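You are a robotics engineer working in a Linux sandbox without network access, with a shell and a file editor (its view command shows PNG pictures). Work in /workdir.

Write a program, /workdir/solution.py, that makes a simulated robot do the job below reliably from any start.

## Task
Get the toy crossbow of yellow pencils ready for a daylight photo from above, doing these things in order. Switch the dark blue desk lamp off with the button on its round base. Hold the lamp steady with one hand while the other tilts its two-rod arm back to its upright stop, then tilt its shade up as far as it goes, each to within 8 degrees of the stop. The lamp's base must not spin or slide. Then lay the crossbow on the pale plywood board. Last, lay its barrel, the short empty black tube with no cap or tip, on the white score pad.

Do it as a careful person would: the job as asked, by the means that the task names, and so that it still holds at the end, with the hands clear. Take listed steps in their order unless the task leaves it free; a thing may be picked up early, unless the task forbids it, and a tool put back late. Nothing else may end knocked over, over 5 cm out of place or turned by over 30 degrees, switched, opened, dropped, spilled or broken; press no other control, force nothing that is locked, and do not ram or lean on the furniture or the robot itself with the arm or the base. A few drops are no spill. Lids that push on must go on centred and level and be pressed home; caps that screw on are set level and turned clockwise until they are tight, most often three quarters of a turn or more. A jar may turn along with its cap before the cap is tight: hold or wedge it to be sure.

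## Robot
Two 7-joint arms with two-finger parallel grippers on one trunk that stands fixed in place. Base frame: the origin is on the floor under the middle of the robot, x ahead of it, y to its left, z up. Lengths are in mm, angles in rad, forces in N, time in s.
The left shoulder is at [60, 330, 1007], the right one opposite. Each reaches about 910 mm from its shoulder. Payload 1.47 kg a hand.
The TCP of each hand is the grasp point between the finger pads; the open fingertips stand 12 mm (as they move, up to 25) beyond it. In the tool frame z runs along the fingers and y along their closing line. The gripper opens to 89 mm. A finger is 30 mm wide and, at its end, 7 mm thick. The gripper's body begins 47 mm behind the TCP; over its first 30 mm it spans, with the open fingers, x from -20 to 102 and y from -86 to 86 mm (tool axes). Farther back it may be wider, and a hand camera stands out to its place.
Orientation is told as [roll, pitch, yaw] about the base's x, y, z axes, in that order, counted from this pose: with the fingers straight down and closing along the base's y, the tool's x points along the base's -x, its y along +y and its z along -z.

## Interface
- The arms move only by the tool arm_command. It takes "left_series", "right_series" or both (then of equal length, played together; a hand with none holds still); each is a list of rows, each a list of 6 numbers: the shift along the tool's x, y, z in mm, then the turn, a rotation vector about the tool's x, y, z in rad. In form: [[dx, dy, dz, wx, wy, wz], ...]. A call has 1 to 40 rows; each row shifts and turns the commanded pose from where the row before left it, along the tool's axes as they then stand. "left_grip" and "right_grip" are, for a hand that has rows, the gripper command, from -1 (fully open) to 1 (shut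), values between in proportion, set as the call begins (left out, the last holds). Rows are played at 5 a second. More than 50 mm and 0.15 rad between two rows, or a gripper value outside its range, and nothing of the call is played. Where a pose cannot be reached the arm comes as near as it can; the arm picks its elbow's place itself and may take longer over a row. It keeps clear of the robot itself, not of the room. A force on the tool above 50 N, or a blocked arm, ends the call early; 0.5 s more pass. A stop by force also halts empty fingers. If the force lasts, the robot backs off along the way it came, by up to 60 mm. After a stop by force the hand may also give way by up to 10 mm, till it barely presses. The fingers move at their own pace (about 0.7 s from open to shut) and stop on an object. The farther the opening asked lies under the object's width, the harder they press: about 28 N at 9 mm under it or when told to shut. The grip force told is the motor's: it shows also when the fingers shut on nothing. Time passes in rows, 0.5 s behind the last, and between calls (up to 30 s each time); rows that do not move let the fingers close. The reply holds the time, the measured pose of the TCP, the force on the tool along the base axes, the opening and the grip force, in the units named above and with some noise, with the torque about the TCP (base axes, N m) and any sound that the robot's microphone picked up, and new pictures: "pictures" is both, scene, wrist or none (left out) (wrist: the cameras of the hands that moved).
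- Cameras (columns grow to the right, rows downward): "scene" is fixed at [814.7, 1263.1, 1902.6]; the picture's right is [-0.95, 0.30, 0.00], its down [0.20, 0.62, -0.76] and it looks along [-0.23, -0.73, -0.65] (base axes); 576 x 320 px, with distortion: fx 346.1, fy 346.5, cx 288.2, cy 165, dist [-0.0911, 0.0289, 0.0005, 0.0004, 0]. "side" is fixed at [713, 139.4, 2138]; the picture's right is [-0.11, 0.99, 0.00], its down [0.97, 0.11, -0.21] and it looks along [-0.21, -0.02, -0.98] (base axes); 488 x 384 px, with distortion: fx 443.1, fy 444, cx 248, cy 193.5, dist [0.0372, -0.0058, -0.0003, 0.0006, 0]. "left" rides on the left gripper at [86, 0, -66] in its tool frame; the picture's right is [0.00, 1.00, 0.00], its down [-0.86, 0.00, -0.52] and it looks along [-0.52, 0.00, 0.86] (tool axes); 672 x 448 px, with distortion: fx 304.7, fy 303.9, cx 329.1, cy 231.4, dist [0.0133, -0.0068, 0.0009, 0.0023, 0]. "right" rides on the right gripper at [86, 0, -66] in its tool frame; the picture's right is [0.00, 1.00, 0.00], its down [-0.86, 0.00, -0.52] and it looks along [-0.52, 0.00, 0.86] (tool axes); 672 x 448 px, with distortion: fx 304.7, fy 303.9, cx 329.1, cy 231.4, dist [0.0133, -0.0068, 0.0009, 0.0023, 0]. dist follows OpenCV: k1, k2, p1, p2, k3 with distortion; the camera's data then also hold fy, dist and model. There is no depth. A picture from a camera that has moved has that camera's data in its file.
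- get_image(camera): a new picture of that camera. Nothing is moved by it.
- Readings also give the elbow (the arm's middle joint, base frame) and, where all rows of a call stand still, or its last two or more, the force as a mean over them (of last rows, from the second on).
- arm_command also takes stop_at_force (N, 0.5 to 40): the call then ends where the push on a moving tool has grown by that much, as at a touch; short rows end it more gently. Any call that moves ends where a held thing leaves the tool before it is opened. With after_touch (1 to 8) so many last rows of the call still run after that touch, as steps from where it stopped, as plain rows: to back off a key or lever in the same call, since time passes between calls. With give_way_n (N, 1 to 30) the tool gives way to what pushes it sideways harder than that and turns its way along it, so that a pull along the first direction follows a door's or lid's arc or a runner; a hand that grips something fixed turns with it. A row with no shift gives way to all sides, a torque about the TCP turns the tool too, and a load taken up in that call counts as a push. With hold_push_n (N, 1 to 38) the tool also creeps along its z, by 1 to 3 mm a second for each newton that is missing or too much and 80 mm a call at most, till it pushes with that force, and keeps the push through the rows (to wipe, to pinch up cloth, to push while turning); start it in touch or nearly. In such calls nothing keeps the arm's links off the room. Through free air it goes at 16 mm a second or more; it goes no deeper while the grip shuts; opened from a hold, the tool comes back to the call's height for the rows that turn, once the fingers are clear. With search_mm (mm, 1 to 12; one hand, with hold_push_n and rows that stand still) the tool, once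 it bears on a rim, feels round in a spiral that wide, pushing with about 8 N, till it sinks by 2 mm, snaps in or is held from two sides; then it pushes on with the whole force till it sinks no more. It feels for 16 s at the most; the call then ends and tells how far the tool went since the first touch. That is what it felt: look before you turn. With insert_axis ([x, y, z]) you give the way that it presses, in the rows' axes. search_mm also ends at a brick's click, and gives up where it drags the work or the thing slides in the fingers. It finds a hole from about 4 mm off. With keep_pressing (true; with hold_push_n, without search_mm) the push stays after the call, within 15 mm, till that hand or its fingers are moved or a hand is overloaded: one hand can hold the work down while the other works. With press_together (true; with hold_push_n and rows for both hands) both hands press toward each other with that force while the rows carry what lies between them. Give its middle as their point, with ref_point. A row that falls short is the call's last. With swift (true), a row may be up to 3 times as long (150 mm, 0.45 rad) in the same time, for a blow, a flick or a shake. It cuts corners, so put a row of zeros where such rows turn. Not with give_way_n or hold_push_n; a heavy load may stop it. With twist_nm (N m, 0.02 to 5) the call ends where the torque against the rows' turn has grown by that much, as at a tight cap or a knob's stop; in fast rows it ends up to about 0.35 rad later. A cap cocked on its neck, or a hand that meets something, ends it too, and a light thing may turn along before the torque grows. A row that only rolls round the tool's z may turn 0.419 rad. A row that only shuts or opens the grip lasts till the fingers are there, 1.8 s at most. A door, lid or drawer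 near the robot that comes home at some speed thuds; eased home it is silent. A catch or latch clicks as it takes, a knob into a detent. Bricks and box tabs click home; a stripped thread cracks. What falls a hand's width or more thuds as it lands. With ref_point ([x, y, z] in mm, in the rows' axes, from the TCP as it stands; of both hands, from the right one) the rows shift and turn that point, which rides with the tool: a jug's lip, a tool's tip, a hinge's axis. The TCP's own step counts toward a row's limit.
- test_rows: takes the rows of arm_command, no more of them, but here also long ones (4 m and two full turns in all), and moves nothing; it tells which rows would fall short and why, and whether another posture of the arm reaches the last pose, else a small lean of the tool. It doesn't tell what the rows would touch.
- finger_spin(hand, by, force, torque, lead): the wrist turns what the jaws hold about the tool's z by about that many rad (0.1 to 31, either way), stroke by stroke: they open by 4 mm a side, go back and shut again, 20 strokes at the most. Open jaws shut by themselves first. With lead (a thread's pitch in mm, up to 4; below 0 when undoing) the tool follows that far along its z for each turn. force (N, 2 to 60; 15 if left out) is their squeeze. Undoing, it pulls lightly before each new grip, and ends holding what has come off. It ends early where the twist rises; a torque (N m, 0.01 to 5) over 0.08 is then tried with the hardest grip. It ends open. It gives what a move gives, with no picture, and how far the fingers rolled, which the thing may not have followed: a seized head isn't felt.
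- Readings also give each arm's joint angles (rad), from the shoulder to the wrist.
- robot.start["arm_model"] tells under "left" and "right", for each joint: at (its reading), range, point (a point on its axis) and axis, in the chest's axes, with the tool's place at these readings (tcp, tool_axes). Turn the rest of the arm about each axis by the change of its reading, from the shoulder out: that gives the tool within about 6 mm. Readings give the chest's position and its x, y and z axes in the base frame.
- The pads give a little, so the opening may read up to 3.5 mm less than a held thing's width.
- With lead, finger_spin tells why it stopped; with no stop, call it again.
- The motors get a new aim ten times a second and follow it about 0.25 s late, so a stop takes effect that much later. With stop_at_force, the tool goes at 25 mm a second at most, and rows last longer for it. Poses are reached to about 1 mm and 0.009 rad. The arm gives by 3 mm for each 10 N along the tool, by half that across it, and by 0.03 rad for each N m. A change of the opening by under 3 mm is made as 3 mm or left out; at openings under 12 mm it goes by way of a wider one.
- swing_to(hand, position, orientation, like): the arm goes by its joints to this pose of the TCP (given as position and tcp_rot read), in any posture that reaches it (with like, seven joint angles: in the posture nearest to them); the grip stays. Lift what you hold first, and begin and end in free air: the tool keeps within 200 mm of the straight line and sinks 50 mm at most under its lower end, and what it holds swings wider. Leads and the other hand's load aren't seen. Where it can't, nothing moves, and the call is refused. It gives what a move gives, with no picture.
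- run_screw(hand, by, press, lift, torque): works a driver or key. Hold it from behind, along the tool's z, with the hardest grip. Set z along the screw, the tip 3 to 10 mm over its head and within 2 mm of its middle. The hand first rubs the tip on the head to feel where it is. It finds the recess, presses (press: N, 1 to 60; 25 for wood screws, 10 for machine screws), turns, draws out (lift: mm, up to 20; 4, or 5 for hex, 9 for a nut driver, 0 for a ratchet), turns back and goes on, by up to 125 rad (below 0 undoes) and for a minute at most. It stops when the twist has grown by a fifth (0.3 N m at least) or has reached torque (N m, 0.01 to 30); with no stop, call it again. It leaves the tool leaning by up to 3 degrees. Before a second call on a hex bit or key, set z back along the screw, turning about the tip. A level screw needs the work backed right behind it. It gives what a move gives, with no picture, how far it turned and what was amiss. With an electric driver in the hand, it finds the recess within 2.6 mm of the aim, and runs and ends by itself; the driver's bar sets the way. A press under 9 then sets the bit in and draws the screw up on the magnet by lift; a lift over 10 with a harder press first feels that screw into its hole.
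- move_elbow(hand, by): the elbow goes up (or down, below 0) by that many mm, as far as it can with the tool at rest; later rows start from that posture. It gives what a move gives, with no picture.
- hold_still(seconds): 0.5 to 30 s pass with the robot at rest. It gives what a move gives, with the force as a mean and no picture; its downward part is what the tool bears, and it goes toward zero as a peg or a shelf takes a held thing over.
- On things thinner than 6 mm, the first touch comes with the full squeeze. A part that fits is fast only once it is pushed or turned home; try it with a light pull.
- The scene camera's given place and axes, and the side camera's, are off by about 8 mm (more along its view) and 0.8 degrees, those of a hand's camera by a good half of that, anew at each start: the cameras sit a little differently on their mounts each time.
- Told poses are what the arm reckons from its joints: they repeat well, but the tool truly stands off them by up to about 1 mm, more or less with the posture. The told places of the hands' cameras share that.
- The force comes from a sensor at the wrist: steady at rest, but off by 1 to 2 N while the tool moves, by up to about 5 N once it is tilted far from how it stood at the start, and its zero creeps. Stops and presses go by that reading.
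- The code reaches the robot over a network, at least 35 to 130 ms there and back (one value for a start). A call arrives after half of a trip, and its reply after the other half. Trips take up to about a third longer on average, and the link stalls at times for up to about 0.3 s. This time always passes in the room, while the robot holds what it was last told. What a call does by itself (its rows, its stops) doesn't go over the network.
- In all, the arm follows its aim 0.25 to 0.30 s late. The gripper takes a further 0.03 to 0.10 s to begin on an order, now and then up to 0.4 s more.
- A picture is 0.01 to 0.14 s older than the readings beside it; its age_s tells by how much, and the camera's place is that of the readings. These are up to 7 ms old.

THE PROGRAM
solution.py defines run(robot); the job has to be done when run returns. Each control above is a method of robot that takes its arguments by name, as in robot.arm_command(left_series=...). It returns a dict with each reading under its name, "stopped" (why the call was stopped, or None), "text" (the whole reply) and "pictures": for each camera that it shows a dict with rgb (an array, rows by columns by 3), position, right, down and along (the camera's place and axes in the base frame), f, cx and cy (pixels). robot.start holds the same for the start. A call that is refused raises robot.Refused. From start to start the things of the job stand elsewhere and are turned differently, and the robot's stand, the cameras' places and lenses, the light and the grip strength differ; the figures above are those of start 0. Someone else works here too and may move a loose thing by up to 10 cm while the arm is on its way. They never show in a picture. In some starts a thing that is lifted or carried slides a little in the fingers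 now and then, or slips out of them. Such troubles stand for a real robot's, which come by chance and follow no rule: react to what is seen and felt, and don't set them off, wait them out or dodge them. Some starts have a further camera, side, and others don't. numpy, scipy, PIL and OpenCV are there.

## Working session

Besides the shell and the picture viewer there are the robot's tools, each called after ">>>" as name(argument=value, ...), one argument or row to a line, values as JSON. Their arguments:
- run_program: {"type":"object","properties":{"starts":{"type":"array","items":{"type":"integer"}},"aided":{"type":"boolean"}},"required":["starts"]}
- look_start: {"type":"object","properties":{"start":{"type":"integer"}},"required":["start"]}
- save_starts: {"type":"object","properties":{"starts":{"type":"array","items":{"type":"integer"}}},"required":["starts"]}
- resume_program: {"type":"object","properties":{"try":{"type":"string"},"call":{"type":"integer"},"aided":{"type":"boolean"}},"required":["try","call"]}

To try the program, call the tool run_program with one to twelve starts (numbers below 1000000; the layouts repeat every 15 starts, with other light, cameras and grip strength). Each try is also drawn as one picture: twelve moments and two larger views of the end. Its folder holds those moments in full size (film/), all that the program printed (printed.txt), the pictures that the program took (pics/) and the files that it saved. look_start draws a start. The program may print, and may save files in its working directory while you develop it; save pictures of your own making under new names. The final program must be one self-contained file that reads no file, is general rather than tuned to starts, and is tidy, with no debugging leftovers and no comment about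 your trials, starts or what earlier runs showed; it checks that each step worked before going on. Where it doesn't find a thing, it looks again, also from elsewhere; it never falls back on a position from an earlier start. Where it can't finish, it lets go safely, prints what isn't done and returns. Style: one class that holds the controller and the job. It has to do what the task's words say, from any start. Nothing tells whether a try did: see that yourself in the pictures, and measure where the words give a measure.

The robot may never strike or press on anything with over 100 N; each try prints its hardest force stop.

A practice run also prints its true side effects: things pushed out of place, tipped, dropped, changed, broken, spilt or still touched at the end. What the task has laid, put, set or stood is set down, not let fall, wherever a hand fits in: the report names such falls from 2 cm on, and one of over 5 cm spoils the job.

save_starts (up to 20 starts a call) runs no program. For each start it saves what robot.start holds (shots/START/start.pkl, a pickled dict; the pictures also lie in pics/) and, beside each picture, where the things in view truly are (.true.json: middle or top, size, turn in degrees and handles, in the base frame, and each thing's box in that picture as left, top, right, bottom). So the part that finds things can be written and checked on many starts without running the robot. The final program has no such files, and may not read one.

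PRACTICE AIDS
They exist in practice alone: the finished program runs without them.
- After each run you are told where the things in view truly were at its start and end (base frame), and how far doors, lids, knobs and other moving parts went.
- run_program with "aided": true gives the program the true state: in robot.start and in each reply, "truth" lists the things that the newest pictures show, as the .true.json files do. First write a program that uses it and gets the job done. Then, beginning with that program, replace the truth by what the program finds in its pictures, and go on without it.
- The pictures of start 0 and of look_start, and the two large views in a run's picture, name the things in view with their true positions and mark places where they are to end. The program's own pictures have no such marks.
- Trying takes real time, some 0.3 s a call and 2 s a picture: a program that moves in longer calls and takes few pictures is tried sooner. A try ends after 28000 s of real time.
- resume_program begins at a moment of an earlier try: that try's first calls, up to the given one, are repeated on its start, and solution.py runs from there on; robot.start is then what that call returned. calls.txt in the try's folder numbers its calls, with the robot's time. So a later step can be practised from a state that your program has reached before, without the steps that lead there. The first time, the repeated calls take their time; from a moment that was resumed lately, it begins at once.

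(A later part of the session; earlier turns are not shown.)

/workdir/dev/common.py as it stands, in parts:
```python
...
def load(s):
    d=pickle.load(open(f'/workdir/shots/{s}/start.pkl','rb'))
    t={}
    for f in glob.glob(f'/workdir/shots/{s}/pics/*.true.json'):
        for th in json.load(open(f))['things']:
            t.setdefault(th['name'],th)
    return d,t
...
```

>>> run_program(
  starts=[536305,850176,188402,762699,698600,536756,149711,923146,724506,490635,184204,746628],
)

```text
start 536305: the program ran to its end; ended at 337 s after 165 calls; force stops 0; side effects: none; picture: runs/034_start536305/film.png
truly, at the start (base frame, mm): lamp button middle [710.0, 110.0, 779.0], slid to -0.0 (shut 0.0, open 3.0); desk lamp middle [700.0, 180.0, 863.0], turned -90.0 degrees; lamp arm middle [694.0, 180.0, 1061.0], turned to 15.3 degrees (shut -25.0, open 35.0); lamp head middle [511.0, 181.0, 1161.0], turned to 0.0 degrees (shut -50.0, open 25.0); pencil crossbow middle [678.0, 497.0, 760.0], turned -90.0 degrees; plywood board middle [383.0, 516.0, 756.0], turned -124.0 degrees; pen barrel middle [279.0, -241.0, 754.0], turned -95.0 degrees; score pad middle [349.0, 180.0, 753.0], turned 60.0 degrees
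truly, at the end (base frame, mm): lamp button middle [710.0, 110.0, 779.0], slid to -0.0 (shut 0.0, open 3.0); desk lamp middle [700.0, 180.0, 863.0], turned -90.0 degrees; lamp arm middle [775.0, 180.0, 1080.0], turned to -25.0 degrees (shut -25.0, open 35.0); lamp head middle [777.0, 181.0, 1323.0], turned to -50.0 degrees (shut -50.0, open 25.0); pencil crossbow middle [374.0, 505.0, 772.0], turned -122.0 degrees; plywood board middle [383.0, 516.0, 756.0], turned -124.0 degrees; pen barrel middle [349.0, 179.0, 760.0], turned -120.0 degrees; score pad middle [349.0, 180.0, 753.0], turned 60.0 degrees
truly, parts that move: lamp button slides from 0 (shut) to 3 (open) mm: -0 at the start, -0 to 1.3 on the way, -0 at the end; lamp arm turns from -25 (shut) to 35 (open) degrees: 15.3 at the start, -25 to 15.8 on the way, -25 at the end; lamp head turns from -50 (shut) to 25 (open) degrees: 0 at the start, -50 to 0.5 on the way, -50 at the end; clothes peg trigger turns from 0 (shut) to 19 (open) degrees: -0 at the start, -0 to -0 on the way, -0 at the end; spring balance hook slides from 0 (shut) to 62 (open) mm: 0 at the start, 0 to 0 on the way, 0 at the end; kitchen scale tare button slides from 0 (shut) to 2 (open) mm: -0 at the start, -0 to -0 on the way, -0 at the end
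Done: the lamp is off and tilted back, and the crossbow and its barrel are laid out.

start 850176: the program ran to its end; ended at 349 s after 171 calls; force stops 0; side effects: none; picture: runs/034_start850176/film.png
truly, at the start (base frame, mm): lamp button middle [660.0, 60.0, 779.0], slid to -0.0 (shut 0.0, open 3.0); desk lamp middle [650.0, 130.0, 863.0], turned -90.0 degrees; lamp arm middle [644.0, 130.0, 1061.0], turned to 15.3 degrees (shut -25.0, open 35.0); lamp head middle [461.0, 131.0, 1161.0], turned to 0.0 degrees (shut -50.0, open 25.0); pencil crossbow middle [628.0, 447.0, 760.0], turned -90.0 degrees; plywood board middle [342.0, 439.0, 756.0], turned -92.0 degrees; pen barrel middle [425.0, -304.0, 754.0], turned -150.0 degrees; score pad middle [333.0, 67.0, 753.0], turned 141.0 degrees
truly, at the end (base frame, mm): lamp button middle [660.0, 60.0, 779.0], slid to -0.0 (shut 0.0, open 3.0); desk lamp middle [650.0, 130.0, 863.0], turned -90.0 degrees; lamp arm middle [725.0, 130.0, 1080.0], turned to -25.0 degrees (shut -25.0, open 35.0); lamp head middle [727.0, 131.0, 1323.0], turned to -50.0 degrees (shut -50.0, open 25.0); pencil crossbow middle [341.0, 423.0, 772.0], turned -91.0 degrees; plywood board middle [342.0, 439.0, 756.0], turned -92.0 degrees; pen barrel middle [335.0, 66.0, 760.0], turned 141.0 degrees; score pad middle [333.0, 67.0, 753.0], turned 141.0 degrees
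truly, parts that move: lamp button slides from 0 (shut) to 3 (open) mm: -0 at the start, -0 to 2.3 on the way, -0 at the end; lamp arm turns from -25 (shut) to 35 (open) degrees: 15.3 at the start, -25 to 15.8 on the way, -25 at the end; lamp head turns from -50 (shut) to 25 (open) degrees: 0 at the start, -50 to 0.7 on the way, -50 at the end; clothes peg trigger turns from 0 (shut) to 19 (open) degrees: -0 at the start, -0 to -0 on the way, -0 at the end; spring balance hook slides from 0 (shut) to 62 (open) mm: 0 at the start, 0 to 0 on the way, 0 at the end; kitchen scale tare button slides from 0 (shut) to 2 (open) mm: -0 at the start, -0 to -0 on the way, -0 at the end
Done: the lamp is off and tilted back, and the crossbow and its barrel are laid out.

start 188402: the program ran to its end; ended at 359 s after 174 calls; force stops 0; side effects: none; picture: runs/034_start188402/film.png
truly, at the start (base frame, mm): lamp button middle [675.0, 208.0, 779.0], slid to -0.0 (shut 0.0, open 3.0); desk lamp middle [664.0, 278.0, 863.0], turned -89.0 degrees; lamp arm middle [657.0, 278.0, 1061.0], turned to 15.2 degrees (shut -25.0, open 35.0); lamp head middle [475.0, 276.0, 1161.0], turned to 0.0 degrees (shut -50.0, open 25.0); pencil crossbow middle [678.0, 547.0, 760.0], turned -90.0 degrees; plywood board middle [370.0, 405.0, 756.0], turned 150.0 degrees; pen barrel middle [544.0, 51.0, 754.0], turned -88.0 degrees; score pad middle [325.0, -16.0, 753.0], turned 64.0 degrees
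truly, at the end (base frame, mm): lamp button middle [675.0, 208.0, 779.0], slid to -0.0 (shut 0.0, open 3.0); desk lamp middle [664.0, 278.0, 863.0], turned -89.0 degrees; lamp arm middle [739.0, 279.0, 1080.0], turned to -25.0 degrees (shut -25.0, open 35.0); lamp head middle [741.0, 280.0, 1323.0], turned to -50.0 degrees (shut -50.0, open 25.0); pencil crossbow middle [380.0, 397.0, 772.0], turned -29.0 degrees; plywood board middle [370.0, 405.0, 756.0], turned 150.0 degrees; pen barrel middle [324.0, -14.0, 760.0], turned -116.0 degrees; score pad middle [325.0, -16.0, 753.0], turned 64.0 degrees
truly, parts that move: lamp button slides from 0 (shut) to 3 (open) mm: -0 at the start, -0 to 2.2 on the way, -0 at the end; lamp arm turns from -25 (shut) to 35 (open) degrees: 15.2 at the start, -25 to 15.8 on the way, -25 at the end; lamp head turns from -50 (shut) to 25 (open) degrees: 0 at the start, -50 to 0.4 on the way, -50 at the end; clothes peg trigger turns from 0 (shut) to 19 (open) degrees: -0 at the start, -0 to -0 on the way, -0 at the end; spring balance hook slides from 0 (shut) to 62 (open) mm: 0 at the start, 0 to 0 on the way, 0 at the end; kitchen scale tare button slides from 0 (shut) to 2 (open) mm: -0 at the start, -0 to -0 on the way, -0 at the end
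Done: the lamp is off and tilted back, and the crossbow and its barrel are laid out.

start 762699: the program ran to its end; ended at 332 s after 163 calls; force stops 0; side effects: none; picture: runs/034_start762699/film.png
truly, at the start (base frame, mm): lamp button middle [660.0, 260.0, 779.0], slid to -0.0 (shut 0.0, open 3.0); desk lamp middle [650.0, 330.0, 863.0], turned -90.0 degrees; lamp arm middle [644.0, 330.0, 1061.0], turned to 15.3 degrees (shut -25.0, open 35.0); lamp head middle [461.0, 331.0, 1161.0], turned to 0.0 degrees (shut -50.0, open 25.0); pencil crossbow middle [628.0, 647.0, 760.0], turned -90.0 degrees; plywood board middle [383.0, 641.0, 756.0], turned -13.0 degrees; pen barrel middle [370.0, -118.0, 754.0], turned 171.0 degrees; score pad middle [327.0, 390.0, 753.0], turned 14.0 degrees
truly, at the end (base frame, mm): lamp button middle [660.0, 260.0, 779.0], slid to -0.0 (shut 0.0, open 3.0); desk lamp middle [650.0, 330.0, 863.0], turned -90.0 degrees; lamp arm middle [725.0, 330.0, 1080.0], turned to -25.0 degrees (shut -25.0, open 35.0); lamp head middle [727.0, 331.0, 1323.0], turned to -50.0 degrees (shut -50.0, open 25.0); pencil crossbow middle [398.0, 636.0, 772.0], turned -11.0 degrees; plywood board middle [383.0, 641.0, 756.0], turned -13.0 degrees; pen barrel middle [327.0, 390.0, 760.0], turned -167.0 degrees; score pad middle [327.0, 390.0, 753.0], turned 14.0 degrees
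truly, parts that move: lamp button slides from 0 (shut) to 3 (open) mm: -0 at the start, -0 to 1.2 on the way, -0 at the end; lamp arm turns from -25 (shut) to 35 (open) degrees: 15.3 at the start, -25 to 15.8 on the way, -25 at the end; lamp head turns from -50 (shut) to 25 (open) degrees: 0 at the start, -50 to 0.5 on the way, -50 at the end; clothes peg trigger turns from 0 (shut) to 19 (open) degrees: -0 at the start, -0 to -0 on the way, -0 at the end; spring balance hook slides from 0 (shut) to 62 (open) mm: 0 at the start, 0 to 0 on the way, 0 at the end; kitchen scale tare button slides from 0 (shut) to 2 (open) mm: -0 at the start, -0 to -0 on the way, -0 at the end
Done: the lamp is off and tilted back, and the crossbow and its barrel are laid out.

start 698600: the program ran to its end; ended at 344 s after 166 calls; force stops 0; side effects: none; picture: runs/034_start698600/film.png
truly, at the start (base frame, mm): lamp button middle [710.0, 110.0, 779.0], slid to -0.0 (shut 0.0, open 3.0); desk lamp middle [700.0, 180.0, 863.0], turned -90.0 degrees; lamp arm middle [694.0, 180.0, 1061.0], turned to 15.3 degrees (shut -25.0, open 35.0); lamp head middle [511.0, 181.0, 1161.0], turned to 0.0 degrees (shut -50.0, open 25.0); pencil crossbow middle [678.0, 497.0, 760.0], turned -90.0 degrees; plywood board middle [372.0, 602.0, 756.0], turned 22.0 degrees; pen barrel middle [517.0, -146.0, 754.0], turned 87.0 degrees; score pad middle [428.0, 247.0, 753.0], turned -127.0 degrees
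truly, at the end (base frame, mm): lamp button middle [710.0, 110.0, 779.0], slid to -0.0 (shut 0.0, open 3.0); desk lamp middle [700.0, 180.0, 863.0], turned -90.0 degrees; lamp arm middle [775.0, 180.0, 1080.0], turned to -25.0 degrees (shut -25.0, open 35.0); lamp head middle [777.0, 181.0, 1323.0], turned to -50.0 degrees (shut -50.0, open 25.0); pencil crossbow middle [356.0, 596.0, 772.0], turned -156.0 degrees; plywood board middle [372.0, 602.0, 756.0], turned 22.0 degrees; pen barrel middle [427.0, 246.0, 760.0], turned 53.0 degrees; score pad middle [428.0, 247.0, 753.0], turned -127.0 degrees; clothes peg trigger middle [299.0, 569.0, 782.0], turned to -0.0 degrees (shut 0.0, open 19.0)
truly, parts that move: lamp button slides from 0 (shut) to 3 (open) mm: -0 at the start, -0 to 2.3 on the way, -0 at the end; lamp arm turns from -25 (shut) to 35 (open) degrees: 15.3 at the start, -25 to 15.9 on the way, -25 at the end; lamp head turns from -50 (shut) to 25 (open) degrees: 0 at the start, -50 to 0.4 on the way, -50 at the end; clothes peg trigger turns from 0 (shut) to 19 (open) degrees: -0 at the start, -0 to -0 on the way, -0 at the end; spring balance hook slides from 0 (shut) to 62 (open) mm: 0 at the start, 0 to 0 on the way, 0 at the end; kitchen scale tare button slides from 0 (shut) to 2 (open) mm: -0 at the start, -0 to -0 on the way, -0 at the end
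Done: the lamp is off and tilted back, and the crossbow and its barrel are laid out.

start 536756: the program ran to its end; ended at 360 s after 176 calls; force stops 0; side effects: none; picture: runs/034_start536756/film.png
truly, at the start (base frame, mm): lamp button middle [660.0, 160.0, 779.0], slid to -0.0 (shut 0.0, open 3.0); desk lamp middle [650.0, 230.0, 863.0], turned -90.0 degrees; lamp arm middle [644.0, 230.0, 1061.0], turned to 15.3 degrees (shut -25.0, open 35.0); lamp head middle [461.0, 231.0, 1161.0], turned to 0.0 degrees (shut -50.0, open 25.0); pencil crossbow middle [628.0, 547.0, 760.0], turned -90.0 degrees; plywood board middle [380.0, 551.0, 756.0], turned -111.0 degrees; pen barrel middle [348.0, -59.0, 754.0], turned 53.0 degrees; score pad middle [295.0, 165.0, 753.0], turned 123.0 degrees
truly, at the end (base frame, mm): lamp button middle [660.0, 160.0, 779.0], slid to -0.0 (shut 0.0, open 3.0); desk lamp middle [650.0, 230.0, 863.0], turned -90.0 degrees; lamp arm middle [725.0, 230.0, 1080.0], turned to -25.0 degrees (shut -25.0, open 35.0); lamp head middle [727.0, 231.0, 1323.0], turned to -50.0 degrees (shut -50.0, open 25.0); pencil crossbow middle [375.0, 539.0, 772.0], turned -110.0 degrees; plywood board middle [380.0, 551.0, 756.0], turned -111.0 degrees; pen barrel middle [294.0, 168.0, 760.0], turned 122.0 degrees; score pad middle [295.0, 165.0, 753.0], turned 123.0 degrees
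truly, parts that move: lamp button slides from 0 (shut) to 3 (open) mm: -0 at the start, -0 to 2.2 on the way, -0 at the end; lamp arm turns from -25 (shut) to 35 (open) degrees: 15.3 at the start, -25 to 15.8 on the way, -25 at the end; lamp head turns from -50 (shut) to 25 (open) degrees: 0 at the start, -50 to 0.5 on the way, -50 at the end; clothes peg trigger turns from 0 (shut) to 19 (open) degrees: -0 at the start, -0 to -0 on the way, -0 at the end; spring balance hook slides from 0 (shut) to 62 (open) mm: 0 at the start, 0 to 0 on the way, 0 at the end
Done: the lamp is off and tilted back, and the crossbow and its barrel are laid out.

start 149711: the program ran to its end; ended at 338 s after 167 calls; force stops 0; side effects: none; picture: runs/034_start149711/film.png
truly, at the start (base frame, mm): lamp button middle [660.0, 160.0, 779.0], slid to -0.0 (shut 0.0, open 3.0); desk lamp middle [650.0, 230.0, 863.0], turned -90.0 degrees; lamp arm middle [644.0, 230.0, 1061.0], turned to 15.3 degrees (shut -25.0, open 35.0); lamp head middle [461.0, 231.0, 1161.0], turned to 0.0 degrees (shut -50.0, open 25.0); pencil crossbow middle [628.0, 547.0, 760.0], turned -90.0 degrees; plywood board middle [380.0, 551.0, 756.0], turned -111.0 degrees; pen barrel middle [348.0, -59.0, 754.0], turned 53.0 degrees; score pad middle [295.0, 165.0, 753.0], turned 123.0 degrees
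truly, at the end (base frame, mm): lamp button middle [660.0, 160.0, 779.0], slid to -0.0 (shut 0.0, open 3.0); desk lamp middle [650.0, 230.0, 863.0], turned -90.0 degrees; lamp arm middle [725.0, 230.0, 1080.0], turned to -25.0 degrees (shut -25.0, open 35.0); lamp head middle [727.0, 231.0, 1323.0], turned to -50.0 degrees (shut -50.0, open 25.0); pencil crossbow middle [373.0, 536.0, 772.0], turned -110.0 degrees; plywood board middle [380.0, 551.0, 756.0], turned -111.0 degrees; pen barrel middle [295.0, 163.0, 760.0], turned 123.0 degrees; score pad middle [295.0, 165.0, 753.0], turned 123.0 degrees
truly, parts that move: lamp button slides from 0 (shut) to 3 (open) mm: -0 at the start, -0 to 2.4 on the way, -0 at the end; lamp arm turns from -25 (shut) to 35 (open) degrees: 15.3 at the start, -25 to 15.9 on the way, -25 at the end; lamp head turns from -50 (shut) to 25 (open) degrees: 0 at the start, -50 to 0.4 on the way, -50 at the end; clothes peg trigger turns from 0 (shut) to 19 (open) degrees: -0 at the start, -0 to -0 on the way, -0 at the end; spring balance hook slides from 0 (shut) to 62 (open) mm: 0 at the start, 0 to 0 on the way, 0 at the end; kitchen scale tare button slides from 0 (shut) to 2 (open) mm: -0 at the start, -0 to -0 on the way, -0 at the end
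Done: the lamp is off and tilted back, and the crossbow and its barrel are laid out.

start 923146: the program ran to its end; ended at 327 s after 159 calls; force stops 0; side effects: none; picture: runs/034_start923146/film.png
truly, at the start (base frame, mm): lamp button middle [660.0, 260.0, 779.0], slid to -0.0 (shut 0.0, open 3.0); desk lamp middle [650.0, 330.0, 863.0], turned -90.0 degrees; lamp arm middle [644.0, 330.0, 1061.0], turned to 15.3 degrees (shut -25.0, open 35.0); lamp head middle [461.0, 331.0, 1161.0], turned to 0.0 degrees (shut -50.0, open 25.0); pencil crossbow middle [628.0, 647.0, 760.0], turned -90.0 degrees; plywood board middle [391.0, 586.0, 756.0], turned -22.0 degrees; pen barrel middle [342.0, 38.0, 754.0], turned -59.0 degrees; score pad middle [300.0, 395.0, 753.0], turned 132.0 degrees
truly, at the end (base frame, mm): lamp button middle [660.0, 260.0, 779.0], slid to -0.0 (shut 0.0, open 3.0); desk lamp middle [650.0, 330.0, 863.0], turned -90.0 degrees; lamp arm middle [725.0, 330.0, 1080.0], turned to -25.0 degrees (shut -25.0, open 35.0); lamp head middle [727.0, 331.0, 1323.0], turned to -50.0 degrees (shut -50.0, open 25.0); pencil crossbow middle [404.0, 579.0, 772.0], turned -21.0 degrees; plywood board middle [391.0, 586.0, 756.0], turned -22.0 degrees; pen barrel middle [302.0, 394.0, 760.0], turned -49.0 degrees; score pad middle [300.0, 395.0, 753.0], turned 132.0 degrees
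truly, parts that move: lamp button slides from 0 (shut) to 3 (open) mm: -0 at the start, -0 to 0.8 on the way, -0 at the end; lamp arm turns from -25 (shut) to 35 (open) degrees: 15.3 at the start, -25 to 15.8 on the way, -25 at the end; lamp head turns from -50 (shut) to 25 (open) degrees: 0 at the start, -50 to 0.3 on the way, -50 at the end; clothes peg trigger turns from 0 (shut) to 19 (open) degrees: -0 at the start, -0 to -0 on the way, -0 at the end; spring balance hook slides from 0 (shut) to 62 (open) mm: 0 at the start, 0 to 0 on the way, 0 at the end; kitchen scale tare button slides from 0 (shut) to 2 (open) mm: -0 at the start, -0 to -0 on the way, -0 at the end
Done: the lamp is off and tilted back, and the crossbow and its barrel are laid out.

start 724506: the program ran to its end; ended at 355 s after 174 calls; force stops 0; side effects: none; picture: runs/034_start724506/film.png
truly, at the start (base frame, mm): lamp button middle [660.0, 60.0, 779.0], slid to -0.0 (shut 0.0, open 3.0); desk lamp middle [650.0, 130.0, 863.0], turned -90.0 degrees; lamp arm middle [644.0, 130.0, 1061.0], turned to 15.3 degrees (shut -25.0, open 35.0); lamp head middle [461.0, 131.0, 1161.0], turned to 0.0 degrees (shut -50.0, open 25.0); pencil crossbow middle [628.0, 447.0, 760.0], turned -90.0 degrees; plywood board middle [342.0, 439.0, 756.0], turned -92.0 degrees; pen barrel middle [425.0, -304.0, 754.0], turned -150.0 degrees; score pad middle [333.0, 67.0, 753.0], turned 141.0 degrees
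truly, at the end (base frame, mm): lamp button middle [660.0, 60.0, 779.0], slid to -0.0 (shut 0.0, open 3.0); desk lamp middle [650.0, 130.0, 863.0], turned -90.0 degrees; lamp arm middle [725.0, 130.0, 1080.0], turned to -25.0 degrees (shut -25.0, open 35.0); lamp head middle [727.0, 131.0, 1323.0], turned to -50.0 degrees (shut -50.0, open 25.0); pencil crossbow middle [339.0, 425.0, 772.0], turned -91.0 degrees; plywood board middle [342.0, 439.0, 756.0], turned -92.0 degrees; pen barrel middle [332.0, 67.0, 760.0], turned 141.0 degrees; score pad middle [333.0, 67.0, 753.0], turned 141.0 degrees
truly, parts that move: lamp button slides from 0 (shut) to 3 (open) mm: -0 at the start, -0 to 0.9 on the way, -0 at the end; lamp arm turns from -25 (shut) to 35 (open) degrees: 15.3 at the start, -25 to 15.8 on the way, -25 at the end; lamp head turns from -50 (shut) to 25 (open) degrees: 0 at the start, -50 to 0.3 on the way, -50 at the end; clothes peg trigger turns from 0 (shut) to 19 (open) degrees: -0 at the start, -0 to -0 on the way, -0 at the end; spring balance hook slides from 0 (shut) to 62 (open) mm: 0 at the start, 0 to 0 on the way, 0 at the end; kitchen scale tare button slides from 0 (shut) to 2 (open) mm: -0 at the start, -0 to -0 on the way, -0 at the end
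Done: the lamp is off and tilted back, and the crossbow and its barrel are laid out.

start 490635: the program ran to its end; ended at 381 s after 187 calls; force stops 0; side effects: none; picture: runs/034_start490635/film.png
truly, at the start (base frame, mm): lamp button middle [660.0, 160.0, 779.0], slid to -0.0 (shut 0.0, open 3.0); desk lamp middle [650.0, 230.0, 863.0], turned -90.0 degrees; lamp arm middle [644.0, 230.0, 1061.0], turned to 15.3 degrees (shut -25.0, open 35.0); lamp head middle [461.0, 231.0, 1161.0], turned to 0.0 degrees (shut -50.0, open 25.0); pencil crossbow middle [628.0, 547.0, 760.0], turned -90.0 degrees; plywood board middle [302.0, 378.0, 756.0], turned -119.0 degrees; pen barrel middle [331.0, -5.0, 754.0], turned 180.0 degrees; score pad middle [338.0, 144.0, 753.0], turned -167.0 degrees
truly, at the end (base frame, mm): lamp button middle [660.0, 160.0, 779.0], slid to -0.0 (shut 0.0, open 3.0); desk lamp middle [650.0, 230.0, 863.0], turned -90.0 degrees; lamp arm middle [725.0, 230.0, 1080.0], turned to -25.0 degrees (shut -25.0, open 35.0); lamp head middle [727.0, 231.0, 1323.0], turned to -50.0 degrees (shut -50.0, open 25.0); pencil crossbow middle [293.0, 364.0, 772.0], turned -117.0 degrees; plywood board middle [302.0, 378.0, 756.0], turned -119.0 degrees; pen barrel middle [337.0, 143.0, 760.0], turned -166.0 degrees; score pad middle [338.0, 144.0, 753.0], turned -167.0 degrees
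truly, parts that move: lamp button slides from 0 (shut) to 3 (open) mm: -0 at the start, -0 to 0.6 on the way, -0 at the end; lamp arm turns from -25 (shut) to 35 (open) degrees: 15.3 at the start, -25 to 15.8 on the way, -25 at the end; lamp head turns from -50 (shut) to 25 (open) degrees: 0 at the start, -50 to 0.5 on the way, -50 at the end; clothes peg trigger turns from 0 (shut) to 19 (open) degrees: -0 at the start, -0 to -0 on the way, -0 at the end; spring balance hook slides from 0 (shut) to 62 (open) mm: 0 at the start, 0 to 0 on the way, 0 at the end
Done: the lamp is off and tilted back, and the crossbow and its barrel are laid out.

start 184204: the program ran to its end; ended at 357 s after 175 calls; force stops 0; side effects: none; picture: runs/034_start184204/film.png
truly, at the start (base frame, mm): lamp button middle [710.0, 210.0, 779.0], slid to -0.0 (shut 0.0, open 3.0); desk lamp middle [700.0, 280.0, 863.0], turned -90.0 degrees; lamp arm middle [694.0, 280.0, 1061.0], turned to 15.3 degrees (shut -25.0, open 35.0); lamp head middle [511.0, 281.0, 1161.0], turned to 0.0 degrees (shut -50.0, open 25.0); pencil crossbow middle [678.0, 597.0, 760.0], turned -90.0 degrees; plywood board middle [353.0, 601.0, 756.0], turned -46.0 degrees; pen barrel middle [414.0, -43.0, 754.0], turned 120.0 degrees; score pad middle [351.0, 210.0, 753.0], turned -43.0 degrees
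truly, at the end (base frame, mm): lamp button middle [710.0, 210.0, 779.0], slid to -0.0 (shut 0.0, open 3.0); desk lamp middle [700.0, 280.0, 863.0], turned -90.0 degrees; lamp arm middle [775.0, 280.0, 1080.0], turned to -25.0 degrees (shut -25.0, open 35.0); lamp head middle [777.0, 281.0, 1323.0], turned to -50.0 degrees (shut -50.0, open 25.0); pencil crossbow middle [364.0, 589.0, 772.0], turned -45.0 degrees; plywood board middle [353.0, 601.0, 756.0], turned -46.0 degrees; pen barrel middle [348.0, 211.0, 760.0], turned 138.0 degrees; score pad middle [351.0, 210.0, 753.0], turned -43.0 degrees
truly, parts that move: lamp button slides from 0 (shut) to 3 (open) mm: -0 at the start, -0 to 1.9 on the way, -0 at the end; lamp arm turns from -25 (shut) to 35 (open) degrees: 15.3 at the start, -25 to 15.8 on the way, -25 at the end; lamp head turns from -50 (shut) to 25 (open) degrees: 0 at the start, -50 to 0.3 on the way, -50 at the end; clothes peg trigger turns from 0 (shut) to 19 (open) degrees: -0 at the start, -0 to -0 on the way, -0 at the end; spring balance hook slides from 0 (shut) to 62 (open) mm: 0 at the start, 0 to 0 on the way, 0 at the end; kitchen scale tare button slides from 0 (shut) to 2 (open) mm: -0 at the start, -0 to -0 on the way, -0 at the end
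Done: the lamp is off and tilted back, and the crossbow and its barrel are laid out.

start 746628: the program ran to its end; ended at 329 s after 159 calls; force stops 0; side effects: none; picture: runs/034_start746628/film.png
truly, at the start (base frame, mm): lamp button middle [660.0, 260.0, 779.0], slid to -0.0 (shut 0.0, open 3.0); desk lamp middle [650.0, 330.0, 863.0], turned -90.0 degrees; lamp arm middle [644.0, 330.0, 1061.0], turned to 15.3 degrees (shut -25.0, open 35.0); lamp head middle [461.0, 331.0, 1161.0], turned to 0.0 degrees (shut -50.0, open 25.0); pencil crossbow middle [628.0, 647.0, 760.0], turned -90.0 degrees; plywood board middle [401.0, 695.0, 756.0], turned 102.0 degrees; pen barrel middle [486.0, 113.0, 754.0], turned -150.0 degrees; score pad middle [394.0, 465.0, 753.0], turned -117.0 degrees
truly, at the end (base frame, mm): lamp button middle [660.0, 260.0, 779.0], slid to -0.0 (shut 0.0, open 3.0); desk lamp middle [650.0, 330.0, 863.0], turned -90.0 degrees; lamp arm middle [725.0, 330.0, 1080.0], turned to -25.0 degrees (shut -25.0, open 35.0); lamp head middle [727.0, 331.0, 1323.0], turned to -50.0 degrees (shut -50.0, open 25.0); pencil crossbow middle [401.0, 680.0, 772.0], turned -76.0 degrees; plywood board middle [401.0, 695.0, 756.0], turned 102.0 degrees; pen barrel middle [394.0, 467.0, 760.0], turned -117.0 degrees; score pad middle [394.0, 465.0, 753.0], turned -117.0 degrees
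truly, parts that move: lamp button slides from 0 (shut) to 3 (open) mm: -0 at the start, -0 to 2 on the way, -0 at the end; lamp arm turns from -25 (shut) to 35 (open) degrees: 15.3 at the start, -25 to 15.8 on the way, -25 at the end; lamp head turns from -50 (shut) to 25 (open) degrees: 0 at the start, -50 to 0.5 on the way, -50 at the end; clothes peg trigger turns from 0 (shut) to 19 (open) degrees: -0 at the start, -0 to -0 on the way, -0 at the end; spring balance hook slides from 0 (shut) to 62 (open) mm: 0 at the start, 0 to 0 on the way, 0 at the end
Done: the lamp is off and tilted back, and the crossbow and its barrel are laid out.
```

>>> run_program(
  starts=[526433,416857,328138,887512,929624,298272],
)

```text
start 526433: the program ran to its end; ended at 356 s after 174 calls; force stops 0; side effects: none; picture: runs/035_start526433/film.png
truly, at the start (base frame, mm): lamp button middle [660.0, -340.0, 779.0], slid to -0.0 (shut 0.0, open 3.0); desk lamp middle [650.0, -270.0, 863.0], turned -90.0 degrees; lamp arm middle [644.0, -270.0, 1061.0], turned to 15.3 degrees (shut -25.0, open 35.0); lamp head middle [461.0, -269.0, 1161.0], turned to 0.0 degrees (shut -50.0, open 25.0); pencil crossbow middle [628.0, 47.0, 760.0], turned -90.0 degrees; plywood board middle [385.0, 45.0, 756.0], turned 85.0 degrees; pen barrel middle [331.0, -600.0, 754.0], turned -97.0 degrees; score pad middle [305.0, -276.0, 753.0], turned 114.0 degrees
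truly, at the end (base frame, mm): lamp button middle [660.0, -340.0, 779.0], slid to -0.0 (shut 0.0, open 3.0); desk lamp middle [650.0, -270.0, 863.0], turned -90.0 degrees; lamp arm middle [725.0, -270.0, 1080.0], turned to -25.0 degrees (shut -25.0, open 35.0); lamp head middle [727.0, -269.0, 1323.0], turned to -50.0 degrees (shut -50.0, open 25.0); pencil crossbow middle [382.0, 29.0, 772.0], turned -94.0 degrees; plywood board middle [385.0, 45.0, 756.0], turned 85.0 degrees; pen barrel middle [303.0, -276.0, 760.0], turned -66.0 degrees; score pad middle [305.0, -276.0, 753.0], turned 114.0 degrees
truly, parts that move: lamp button slides from 0 (shut) to 3 (open) mm: -0 at the start, -0 to 1.8 on the way, -0 at the end; lamp arm turns from -25 (shut) to 35 (open) degrees: 15.3 at the start, -25 to 15.9 on the way, -25 at the end; lamp head turns from -50 (shut) to 25 (open) degrees: 0 at the start, -50 to 0.6 on the way, -50 at the end; spring balance hook slides from 0 (shut) to 62 (open) mm: 0 at the start, 0 to 0 on the way, 0 at the end; clothes peg trigger turns from 0 (shut) to 19 (open) degrees: -0 at the start, -0 to -0 on the way, -0 at the end; clothes peg lever turns from 0 (shut) to 19 (open) degrees: -0 at the start, -0 to -0 on the way, -0 at the end; red target paddle turns from 0 (shut) to 92 (open) degrees: -0 at the start, -0 to -0 on the way, -0 at the end; clothes peg lever turns from 0 (shut) to 19 (open) degrees: -0 at the start, -0 to -0 on the way, -0 at the end
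Done: the lamp is off and tilted back, and the crossbow and its barrel are laid out.

start 416857: the program ran to its end; ended at 311 s after 164 calls; force stops 0; side effects: none; picture: runs/035_start416857/film.png
truly, at the start (base frame, mm): lamp button middle [710.0, 210.0, 779.0], slid to -0.0 (shut 0.0, open 3.0); desk lamp middle [700.0, 280.0, 863.0], turned -90.0 degrees; lamp arm middle [694.0, 280.0, 1061.0], turned to 15.3 degrees (shut -25.0, open 35.0); lamp head middle [511.0, 281.0, 1161.0], turned to 0.0 degrees (shut -50.0, open 25.0); pencil crossbow middle [678.0, 597.0, 760.0], turned -90.0 degrees; plywood board middle [463.0, 614.0, 756.0], turned -64.0 degrees; pen barrel middle [390.0, 39.0, 754.0], turned 124.0 degrees; score pad middle [328.0, 208.0, 753.0], turned -96.0 degrees
truly, at the end (base frame, mm): lamp button middle [710.0, 210.0, 779.0], slid to -0.0 (shut 0.0, open 3.0); desk lamp middle [700.0, 280.0, 863.0], turned -90.0 degrees; lamp arm middle [775.0, 280.0, 1080.0], turned to -25.0 degrees (shut -25.0, open 35.0); lamp head middle [777.0, 281.0, 1323.0], turned to -50.0 degrees (shut -50.0, open 25.0); pencil crossbow middle [469.0, 597.0, 772.0], turned -62.0 degrees; plywood board middle [463.0, 614.0, 756.0], turned -64.0 degrees; pen barrel middle [329.0, 209.0, 760.0], turned 83.0 degrees; score pad middle [328.0, 208.0, 753.0], turned -96.0 degrees
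truly, parts that move: lamp button slides from 0 (shut) to 3 (open) mm: -0 at the start, -0 to 2.3 on the way, -0 at the end; lamp arm turns from -25 (shut) to 35 (open) degrees: 15.3 at the start, -25 to 15.8 on the way, -25 at the end; lamp head turns from -50 (shut) to 25 (open) degrees: 0 at the start, -50 to 0.6 on the way, -50 at the end; clothes peg trigger turns from 0 (shut) to 19 (open) degrees: -0 at the start, -0 to -0 on the way, -0 at the end; spring balance hook slides from 0 (shut) to 62 (open) mm: 0 at the start, 0 to 0 on the way, 0 at the end
Done: the lamp is off and tilted back, and the crossbow and its barrel are laid out.

start 328138: the program ran to its end; ended at 336 s after 165 calls; force stops 0; side effects: none; picture: runs/035_start328138/film.png
truly, at the start (base frame, mm): lamp button middle [660.0, 60.0, 779.0], slid to -0.0 (shut 0.0, open 3.0); desk lamp middle [650.0, 130.0, 863.0], turned -90.0 degrees; lamp arm middle [644.0, 130.0, 1061.0], turned to 15.3 degrees (shut -25.0, open 35.0); lamp head middle [461.0, 131.0, 1161.0], turned to 0.0 degrees (shut -50.0, open 25.0); pencil crossbow middle [628.0, 447.0, 760.0], turned -90.0 degrees; plywood board middle [336.0, 393.0, 756.0], turned -58.0 degrees; pen barrel middle [286.0, -72.0, 754.0], turned -59.0 degrees; score pad middle [397.0, 132.0, 753.0], turned 29.0 degrees
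truly, at the end (base frame, mm): lamp button middle [660.0, 60.0, 779.0], slid to -0.0 (shut 0.0, open 3.0); desk lamp middle [650.0, 130.0, 863.0], turned -90.0 degrees; lamp arm middle [725.0, 130.0, 1080.0], turned to -25.0 degrees (shut -25.0, open 35.0); lamp head middle [727.0, 131.0, 1323.0], turned to -50.0 degrees (shut -50.0, open 25.0); pencil crossbow middle [343.0, 379.0, 772.0], turned -57.0 degrees; plywood board middle [336.0, 393.0, 756.0], turned -58.0 degrees; pen barrel middle [401.0, 133.0, 760.0], turned 29.0 degrees; score pad middle [397.0, 131.0, 753.0], turned 29.0 degrees
truly, parts that move: lamp button slides from 0 (shut) to 3 (open) mm: -0 at the start, -0 to 1.2 on the way, -0 at the end; lamp arm turns from -25 (shut) to 35 (open) degrees: 15.3 at the start, -25 to 15.8 on the way, -25 at the end; lamp head turns from -50 (shut) to 25 (open) degrees: 0 at the start, -50 to 0.4 on the way, -50 at the end; clothes peg trigger turns from 0 (shut) to 19 (open) degrees: -0 at the start, -0 to -0 on the way, -0 at the end; spring balance hook slides from 0 (shut) to 62 (open) mm: 0 at the start, 0 to 0 on the way, 0 at the end; kitchen scale tare button slides from 0 (shut) to 2 (open) mm: -0 at the start, -0 to -0 on the way, -0 at the end
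Done: the lamp is off and tilted back, and the crossbow and its barrel are laid out.

start 887512: the program ran to its end; ended at 335 s after 165 calls; force stops 0; side effects: none; picture: runs/035_start887512/film.png
truly, at the start (base frame, mm): lamp button middle [710.0, 210.0, 779.0], slid to -0.0 (shut 0.0, open 3.0); desk lamp middle [700.0, 280.0, 863.0], turned -90.0 degrees; lamp arm middle [694.0, 280.0, 1061.0], turned to 15.3 degrees (shut -25.0, open 35.0); lamp head middle [511.0, 281.0, 1161.0], turned to 0.0 degrees (shut -50.0, open 25.0); pencil crossbow middle [678.0, 597.0, 760.0], turned -90.0 degrees; plywood board middle [463.0, 614.0, 756.0], turned -64.0 degrees; pen barrel middle [390.0, 39.0, 754.0], turned 124.0 degrees; score pad middle [328.0, 208.0, 753.0], turned -96.0 degrees
truly, at the end (base frame, mm): lamp button middle [710.0, 210.0, 779.0], slid to -0.0 (shut 0.0, open 3.0); desk lamp middle [700.0, 280.0, 863.0], turned -90.0 degrees; lamp arm middle [775.0, 280.0, 1080.0], turned to -25.0 degrees (shut -25.0, open 35.0); lamp head middle [777.0, 281.0, 1323.0], turned to -50.0 degrees (shut -50.0, open 25.0); pencil crossbow middle [468.0, 599.0, 772.0], turned -63.0 degrees; plywood board middle [463.0, 614.0, 756.0], turned -64.0 degrees; pen barrel middle [329.0, 210.0, 760.0], turned 84.0 degrees; score pad middle [328.0, 208.0, 753.0], turned -96.0 degrees
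truly, parts that move: lamp button slides from 0 (shut) to 3 (open) mm: -0 at the start, -0 to 2.3 on the way, -0 at the end; lamp arm turns from -25 (shut) to 35 (open) degrees: 15.3 at the start, -25 to 15.8 on the way, -25 at the end; lamp head turns from -50 (shut) to 25 (open) degrees: 0 at the start, -50 to 0.6 on the way, -50 at the end; clothes peg trigger turns from 0 (shut) to 19 (open) degrees: -0 at the start, -0 to -0 on the way, -0 at the end; spring balance hook slides from 0 (shut) to 62 (open) mm: 0 at the start, 0 to 0 on the way, 0 at the end
Done: the lamp is off and tilted back, and the crossbow and its barrel are laid out.

start 929624: the program ran to its end; ended at 344 s after 171 calls; force stops 0; side effects: none; picture: runs/035_start929624/film.png
truly, at the start (base frame, mm): lamp button middle [660.0, 160.0, 779.0], slid to -0.0 (shut 0.0, open 3.0); desk lamp middle [650.0, 230.0, 863.0], turned -90.0 degrees; lamp arm middle [644.0, 230.0, 1061.0], turned to 15.3 degrees (shut -25.0, open 35.0); lamp head middle [461.0, 231.0, 1161.0], turned to 0.0 degrees (shut -50.0, open 25.0); pencil crossbow middle [628.0, 547.0, 760.0], turned -90.0 degrees; plywood board middle [390.0, 531.0, 756.0], turned 114.0 degrees; pen barrel middle [429.0, -160.0, 754.0], turned 102.0 degrees; score pad middle [386.0, 235.0, 753.0], turned 179.0 degrees
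truly, at the end (base frame, mm): lamp button middle [660.0, 160.0, 779.0], slid to -0.0 (shut 0.0, open 3.0); desk lamp middle [650.0, 230.0, 863.0], turned -90.0 degrees; lamp arm middle [725.0, 230.0, 1080.0], turned to -25.0 degrees (shut -25.0, open 35.0); lamp head middle [727.0, 231.0, 1323.0], turned to -50.0 degrees (shut -50.0, open 25.0); pencil crossbow middle [395.0, 516.0, 772.0], turned -65.0 degrees; plywood board middle [390.0, 531.0, 756.0], turned 114.0 degrees; pen barrel middle [387.0, 234.0, 760.0], turned -2.0 degrees; score pad middle [386.0, 235.0, 753.0], turned 179.0 degrees
truly, parts that move: lamp button slides from 0 (shut) to 3 (open) mm: -0 at the start, -0 to 1.5 on the way, -0 at the end; lamp arm turns from -25 (shut) to 35 (open) degrees: 15.3 at the start, -25 to 15.8 on the way, -25 at the end; lamp head turns from -50 (shut) to 25 (open) degrees: 0 at the start, -50 to 0.6 on the way, -50 at the end; clothes peg trigger turns from 0 (shut) to 19 (open) degrees: -0 at the start, -0 to -0 on the way, -0 at the end; spring balance hook slides from 0 (shut) to 62 (open) mm: 0 at the start, 0 to 0 on the way, 0 at the end; kitchen scale tare button slides from 0 (shut) to 2 (open) mm: -0 at the start, -0 to -0 on the way, -0 at the end
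Done: the lamp is off and tilted back, and the crossbow and its barrel are laid out.

start 298272: the program ran to its end; ended at 324 s after 158 calls; force stops 0; side effects: none; picture: runs/035_start298272/film.png
truly, at the start (base frame, mm): lamp button middle [660.0, 160.0, 779.0], slid to -0.0 (shut 0.0, open 3.0); desk lamp middle [650.0, 230.0, 863.0], turned -90.0 degrees; lamp arm middle [644.0, 230.0, 1061.0], turned to 15.3 degrees (shut -25.0, open 35.0); lamp head middle [461.0, 231.0, 1161.0], turned to 0.0 degrees (shut -50.0, open 25.0); pencil crossbow middle [628.0, 547.0, 760.0], turned -90.0 degrees; plywood board middle [286.0, 557.0, 756.0], turned 64.0 degrees; pen barrel middle [307.0, 3.0, 754.0], turned 145.0 degrees; score pad middle [342.0, 271.0, 753.0], turned 76.0 degrees
truly, at the end (base frame, mm): lamp button middle [660.0, 160.0, 779.0], slid to -0.0 (shut 0.0, open 3.0); desk lamp middle [650.0, 230.0, 863.0], turned -90.0 degrees; lamp arm middle [725.0, 230.0, 1080.0], turned to -25.0 degrees (shut -25.0, open 35.0); lamp head middle [727.0, 231.0, 1323.0], turned to -50.0 degrees (shut -50.0, open 25.0); pencil crossbow middle [278.0, 544.0, 772.0], turned -116.0 degrees; plywood board middle [286.0, 557.0, 756.0], turned 64.0 degrees; pen barrel middle [342.0, 270.0, 760.0], turned 76.0 degrees; score pad middle [342.0, 271.0, 753.0], turned 76.0 degrees; clothes peg trigger middle [252.0, 486.0, 783.0], turned to -0.0 degrees (shut 0.0, open 19.0)
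truly, parts that move: lamp button slides from 0 (shut) to 3 (open) mm: -0 at the start, -0 to 1.5 on the way, -0 at the end; lamp arm turns from -25 (shut) to 35 (open) degrees: 15.3 at the start, -25 to 15.8 on the way, -25 at the end; lamp head turns from -50 (shut) to 25 (open) degrees: 0 at the start, -50 to 0.4 on the way, -50 at the end; clothes peg trigger turns from 0 (shut) to 19 (open) degrees: -0 at the start, -0 to -0 on the way, -0 at the end; spring balance hook slides from 0 (shut) to 62 (open) mm: 0 at the start, 0 to 0 on the way, 0 at the end; kitchen scale tare button slides from 0 (shut) to 2 (open) mm: -0 at the start, -0 to -0 on the way, -0 at the end
Done: the lamp is off and tilted back, and the crossbow and its barrel are laid out.
```

```bash
cd /workdir && md5sum solution.py final_v2.py runs/035_start298272/solution.py runs/034_start536305/solution.py && cat > /tmp/off3.py <<'E'
import glob,json,cv2,numpy as np,os
rows=[]; ends=[]
for run in sorted(glob.glob('runs/03[45]_*')):
    js=[j for j in sorted(glob.glob(run+'/pics/*.json')) if 'true' not in j and not os.path.basename(j).startswith('000')]
    P=[np.array(json.load(open(j))['position']) for j in js]
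    pair=next((i,k) for i in range(6,len(js)) for k in range(i+2,min(i+9,len(js))) if np.linalg.norm(P[i]-P[k])<4)
    a,b=[cv2.imread(js[i][:-5]+'.png').astype(np.float32) for i in pair]
    A,B=cv2.GaussianBlur(a,(0,0),9),cv2.GaussianBlur(b,(0,0),9)
    r=np.log((A[...,2]+3)/(B[...,2]+3)); r-=np.median(r)
    d=cv2.applyColorMap(np.clip(128+r*300,0,255).astype(np.uint8),cv2.COLORMAP_JET)
    t=[cv2.resize(x,(186,124),interpolation=cv2.INTER_AREA) for x in (np.clip(a*1.6,0,255).astype(np.uint8),np.clip(b*1.6,0,255).astype(np.uint8),d)]
    name=run.split('start')[1]
    cv2.putText(t[0],name,(3,14),0,.5,(0,255,255),1); rows.append(np.hstack(t))
    e=cv2.resize(cv2.imread(sorted(glob.glob(run+'/film/*.png'))[-1]),(432,240),interpolation=cv2.INTER_AREA); cv2.putText(e,name,(3,16),0,.6,(0,255,255),2); ends.append(e)
    C=[c.split() for c in open(run+'/calls.txt').read().split('\n') if c]
    T=[0]+[float(c[1]) for c in C]; groups=[]; cur=[]
    for i,c in enumerate(C):
        if c[3]=='arm_command': cur.append((int(c[0]),round(T[i+1]-T[i],1)))
        else:
            if len(cur)>=8 and cur[0][0]>95: groups.append(cur)
            cur=[]
    print(run[5:],'light drop %.2f rise %.2f'%(r.max(),-r.min()))
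    for g in groups: print('    from call',g[0][0],[x for _,x in g])
cv2.imwrite('/tmp/b.png',np.vstack([np.hstack(rows[i:i+3]) for i in range(0,18,3)]))
ends+=[ends[0]*0]*2
cv2.imwrite('/tmp/c.png',np.vstack([np.hstack(ends[i:i+4]) for i in range(0,20,4)]))
E
timeout 200 python3 /tmp/off3.py
```

```text
b14439b9c7110e7af88968028d96224c  solution.py
b14439b9c7110e7af88968028d96224c  final_v2.py
b14439b9c7110e7af88968028d96224c  runs/035_start298272/solution.py
b14439b9c7110e7af88968028d96224c  runs/034_start536305/solution.py
034_start149711 light drop 1.42 rise 0.12
    from call 111 [0.7, 0.9, 1.9, 4.6, 0.8, 1.6, 1.8, 4.1, 0.8, 4.0, 1.4, 1.4, 1.2]
    from call 140 [1.0, 0.8, 1.9, 4.6, 0.8, 1.7, 1.7, 4.0, 0.8, 4.9, 1.4, 1.6, 2.0]
034_start184204 light drop 1.37 rise 0.19
    from call 113 [0.8, 0.8, 1.9, 4.8, 0.8, 1.4, 1.8, 4.8, 0.8, 4.0, 1.6, 1.4, 1.2]
    from call 145 [1.6, 0.8, 1.9, 4.7, 0.8, 1.6, 1.8, 4.0, 0.8, 4.7, 1.4, 1.4, 1.2]
034_start188402 light drop 1.44 rise 0.11
    from call 108 [0.8, 0.9, 1.9, 4.8, 0.8, 1.6, 2.1, 4.8, 0.8, 4.3, 1.4, 1.4, 1.2]
    from call 138 [1.6, 0.8, 1.9, 4.8, 0.8, 1.4, 1.9, 3.2, 0.8, 4.7, 1.5, 1.4, 1.2]
034_start490635 light drop 1.42 rise 0.07
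    from call 131 [0.8, 0.8, 2.0, 4.8, 0.9, 1.6, 1.8, 4.9, 0.8, 4.0, 1.5, 1.4, 1.2]
    from call 160 [0.8, 0.8, 2.0, 4.6, 0.8, 1.6, 1.9, 2.4, 0.8, 4.8, 1.6, 1.4, 1.2]
034_start536305 light drop 1.41 rise 0.13
    from call 108 [0.8, 0.8, 1.9, 4.8, 0.8, 1.5, 1.8, 4.0, 0.8, 3.2, 2.1, 1.5, 1.4, 1.2]
    from call 138 [1.6, 0.8, 1.8, 4.6, 0.8, 1.6, 1.7, 5.6, 0.8, 4.7, 1.4, 1.4, 1.1]
034_start536756 light drop 1.42 rise 0.08
    from call 112 [1.0, 0.9, 1.9, 4.8, 0.8, 1.6, 1.9, 4.0, 0.8, 4.1, 1.4, 1.4, 1.2]
    from call 144 [0.8, 0.8, 1.9, 4.6, 0.8, 1.5, 1.8, 4.0, 0.8, 5.1, 1.4, 1.5, 1.2]
034_start698600 light drop 1.49 rise 0.10
    from call 111 [0.8, 0.9, 1.9, 4.9, 0.9, 1.6, 1.8, 4.7, 0.8, 4.0, 1.7, 1.4, 1.2]
    from call 140 [0.9, 0.8, 1.9, 4.8, 0.9, 1.6, 1.8, 5.6, 0.9, 5.0, 1.4, 1.5, 1.2]
034_start724506 light drop 1.44 rise 0.18
    from call 109 [0.8, 0.8, 1.9, 5.0, 0.7, 1.6, 1.8, 4.0, 0.8, 3.9, 1.4, 1.4, 1.1]
    from call 144 [0.8, 0.8, 2.2, 4.7, 0.8, 1.6, 1.8, 4.7, 0.8, 5.1, 1.3, 1.4, 1.2]
034_start746628 light drop 1.33 rise 0.06
    from call 109 [1.7, 0.9, 2.2, 4.7, 0.9, 1.7, 1.9, 3.3, 0.9, 4.2, 1.5, 1.5, 1.3]
    from call 133 [1.7, 0.9, 1.9, 4.6, 0.9, 1.7, 1.9, 4.9, 0.9, 4.9, 1.5, 1.5, 1.3]
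034_start762699 light drop 1.41 rise 0.08
    from call 107 [0.9, 0.9, 1.9, 5.0, 0.8, 1.6, 1.8, 4.9, 0.8, 3.0, 2.3, 1.7, 1.4, 1.3]
    from call 137 [1.7, 0.8, 1.9, 4.8, 0.8, 1.7, 1.8, 6.4, 0.9, 5.2, 1.4, 1.4, 1.2]
034_start850176 light drop 1.44 rise 0.16
    from call 107 [0.8, 0.9, 1.9, 4.7, 0.8, 1.7, 1.8, 4.0, 0.9, 3.8, 1.5, 1.4, 1.2]
    from call 141 [0.8, 0.8, 1.9, 4.6, 0.8, 1.4, 1.9, 4.8, 0.8, 5.1, 1.4, 1.5, 1.2]
034_start923146 light drop 1.41 rise 0.19
    from call 109 [0.8, 0.8, 2.0, 4.9, 0.9, 1.6, 1.8, 4.0, 0.9, 4.1, 1.4, 1.5, 1.2]
    from call 133 [0.8, 0.8, 1.9, 4.9, 0.8, 1.8, 1.8, 4.8, 0.8, 4.9, 1.5, 1.5, 1.2]
035_start298272 light drop 1.46 rise 0.27
    from call 107 [0.8, 0.9, 1.9, 4.8, 0.8, 1.6, 1.9, 4.8, 0.9, 3.8, 1.4, 1.5, 1.4]
    from call 132 [0.8, 0.9, 1.8, 4.6, 0.8, 1.6, 1.9, 4.0, 0.8, 4.8, 1.7, 1.4, 1.3]
035_start328138 light drop 1.44 rise 0.20
    from call 108 [1.6, 0.9, 1.9, 4.5, 0.9, 1.6, 1.9, 4.1, 0.9, 3.5, 1.4, 1.5, 1.2]
    from call 137 [0.9, 0.8, 1.9, 4.6, 0.9, 1.6, 1.9, 4.9, 0.9, 4.8, 1.7, 1.4, 1.3]
035_start416857 light drop 1.38 rise 0.12
    from call 113 [0.8, 0.8, 1.8, 4.6, 0.8, 1.6, 1.8, 3.2, 0.8, 4.0, 1.4, 1.4, 1.2]
    from call 137 [0.8, 0.7, 1.9, 4.6, 0.8, 1.6, 1.8, 3.2, 0.8, 4.8, 1.4, 1.4, 1.2]
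035_start526433 light drop 1.52 rise 0.12
    from call 114 [0.9, 0.8, 2.0, 4.8, 0.9, 1.5, 1.8, 4.1, 0.9, 4.1, 1.4, 1.5, 1.3]
    from call 140 [0.9, 0.8, 2.0, 4.8, 0.9, 1.7, 1.8, 4.9, 0.9, 5.0, 1.5, 1.4, 1.3]
035_start887512 light drop 1.37 rise 0.08
    from call 114 [0.9, 0.8, 2.0, 4.9, 0.8, 1.7, 1.9, 3.2, 0.9, 4.3, 1.5, 1.5, 1.2]
    from call 138 [0.9, 0.9, 1.9, 4.8, 0.9, 1.4, 1.9, 3.3, 0.8, 5.2, 1.7, 1.4, 1.3]
035_start929624 light drop 1.41 rise 0.15
    from call 113 [0.9, 0.8, 2.0, 5.1, 0.8, 1.7, 1.8, 4.1, 0.9, 4.1, 1.4, 1.5, 1.2]
    from call 142 [0.9, 0.8, 2.0, 4.7, 0.9, 1.4, 1.9, 5.7, 1.2, 4.8, 1.7, 1.4, 2.1]
```

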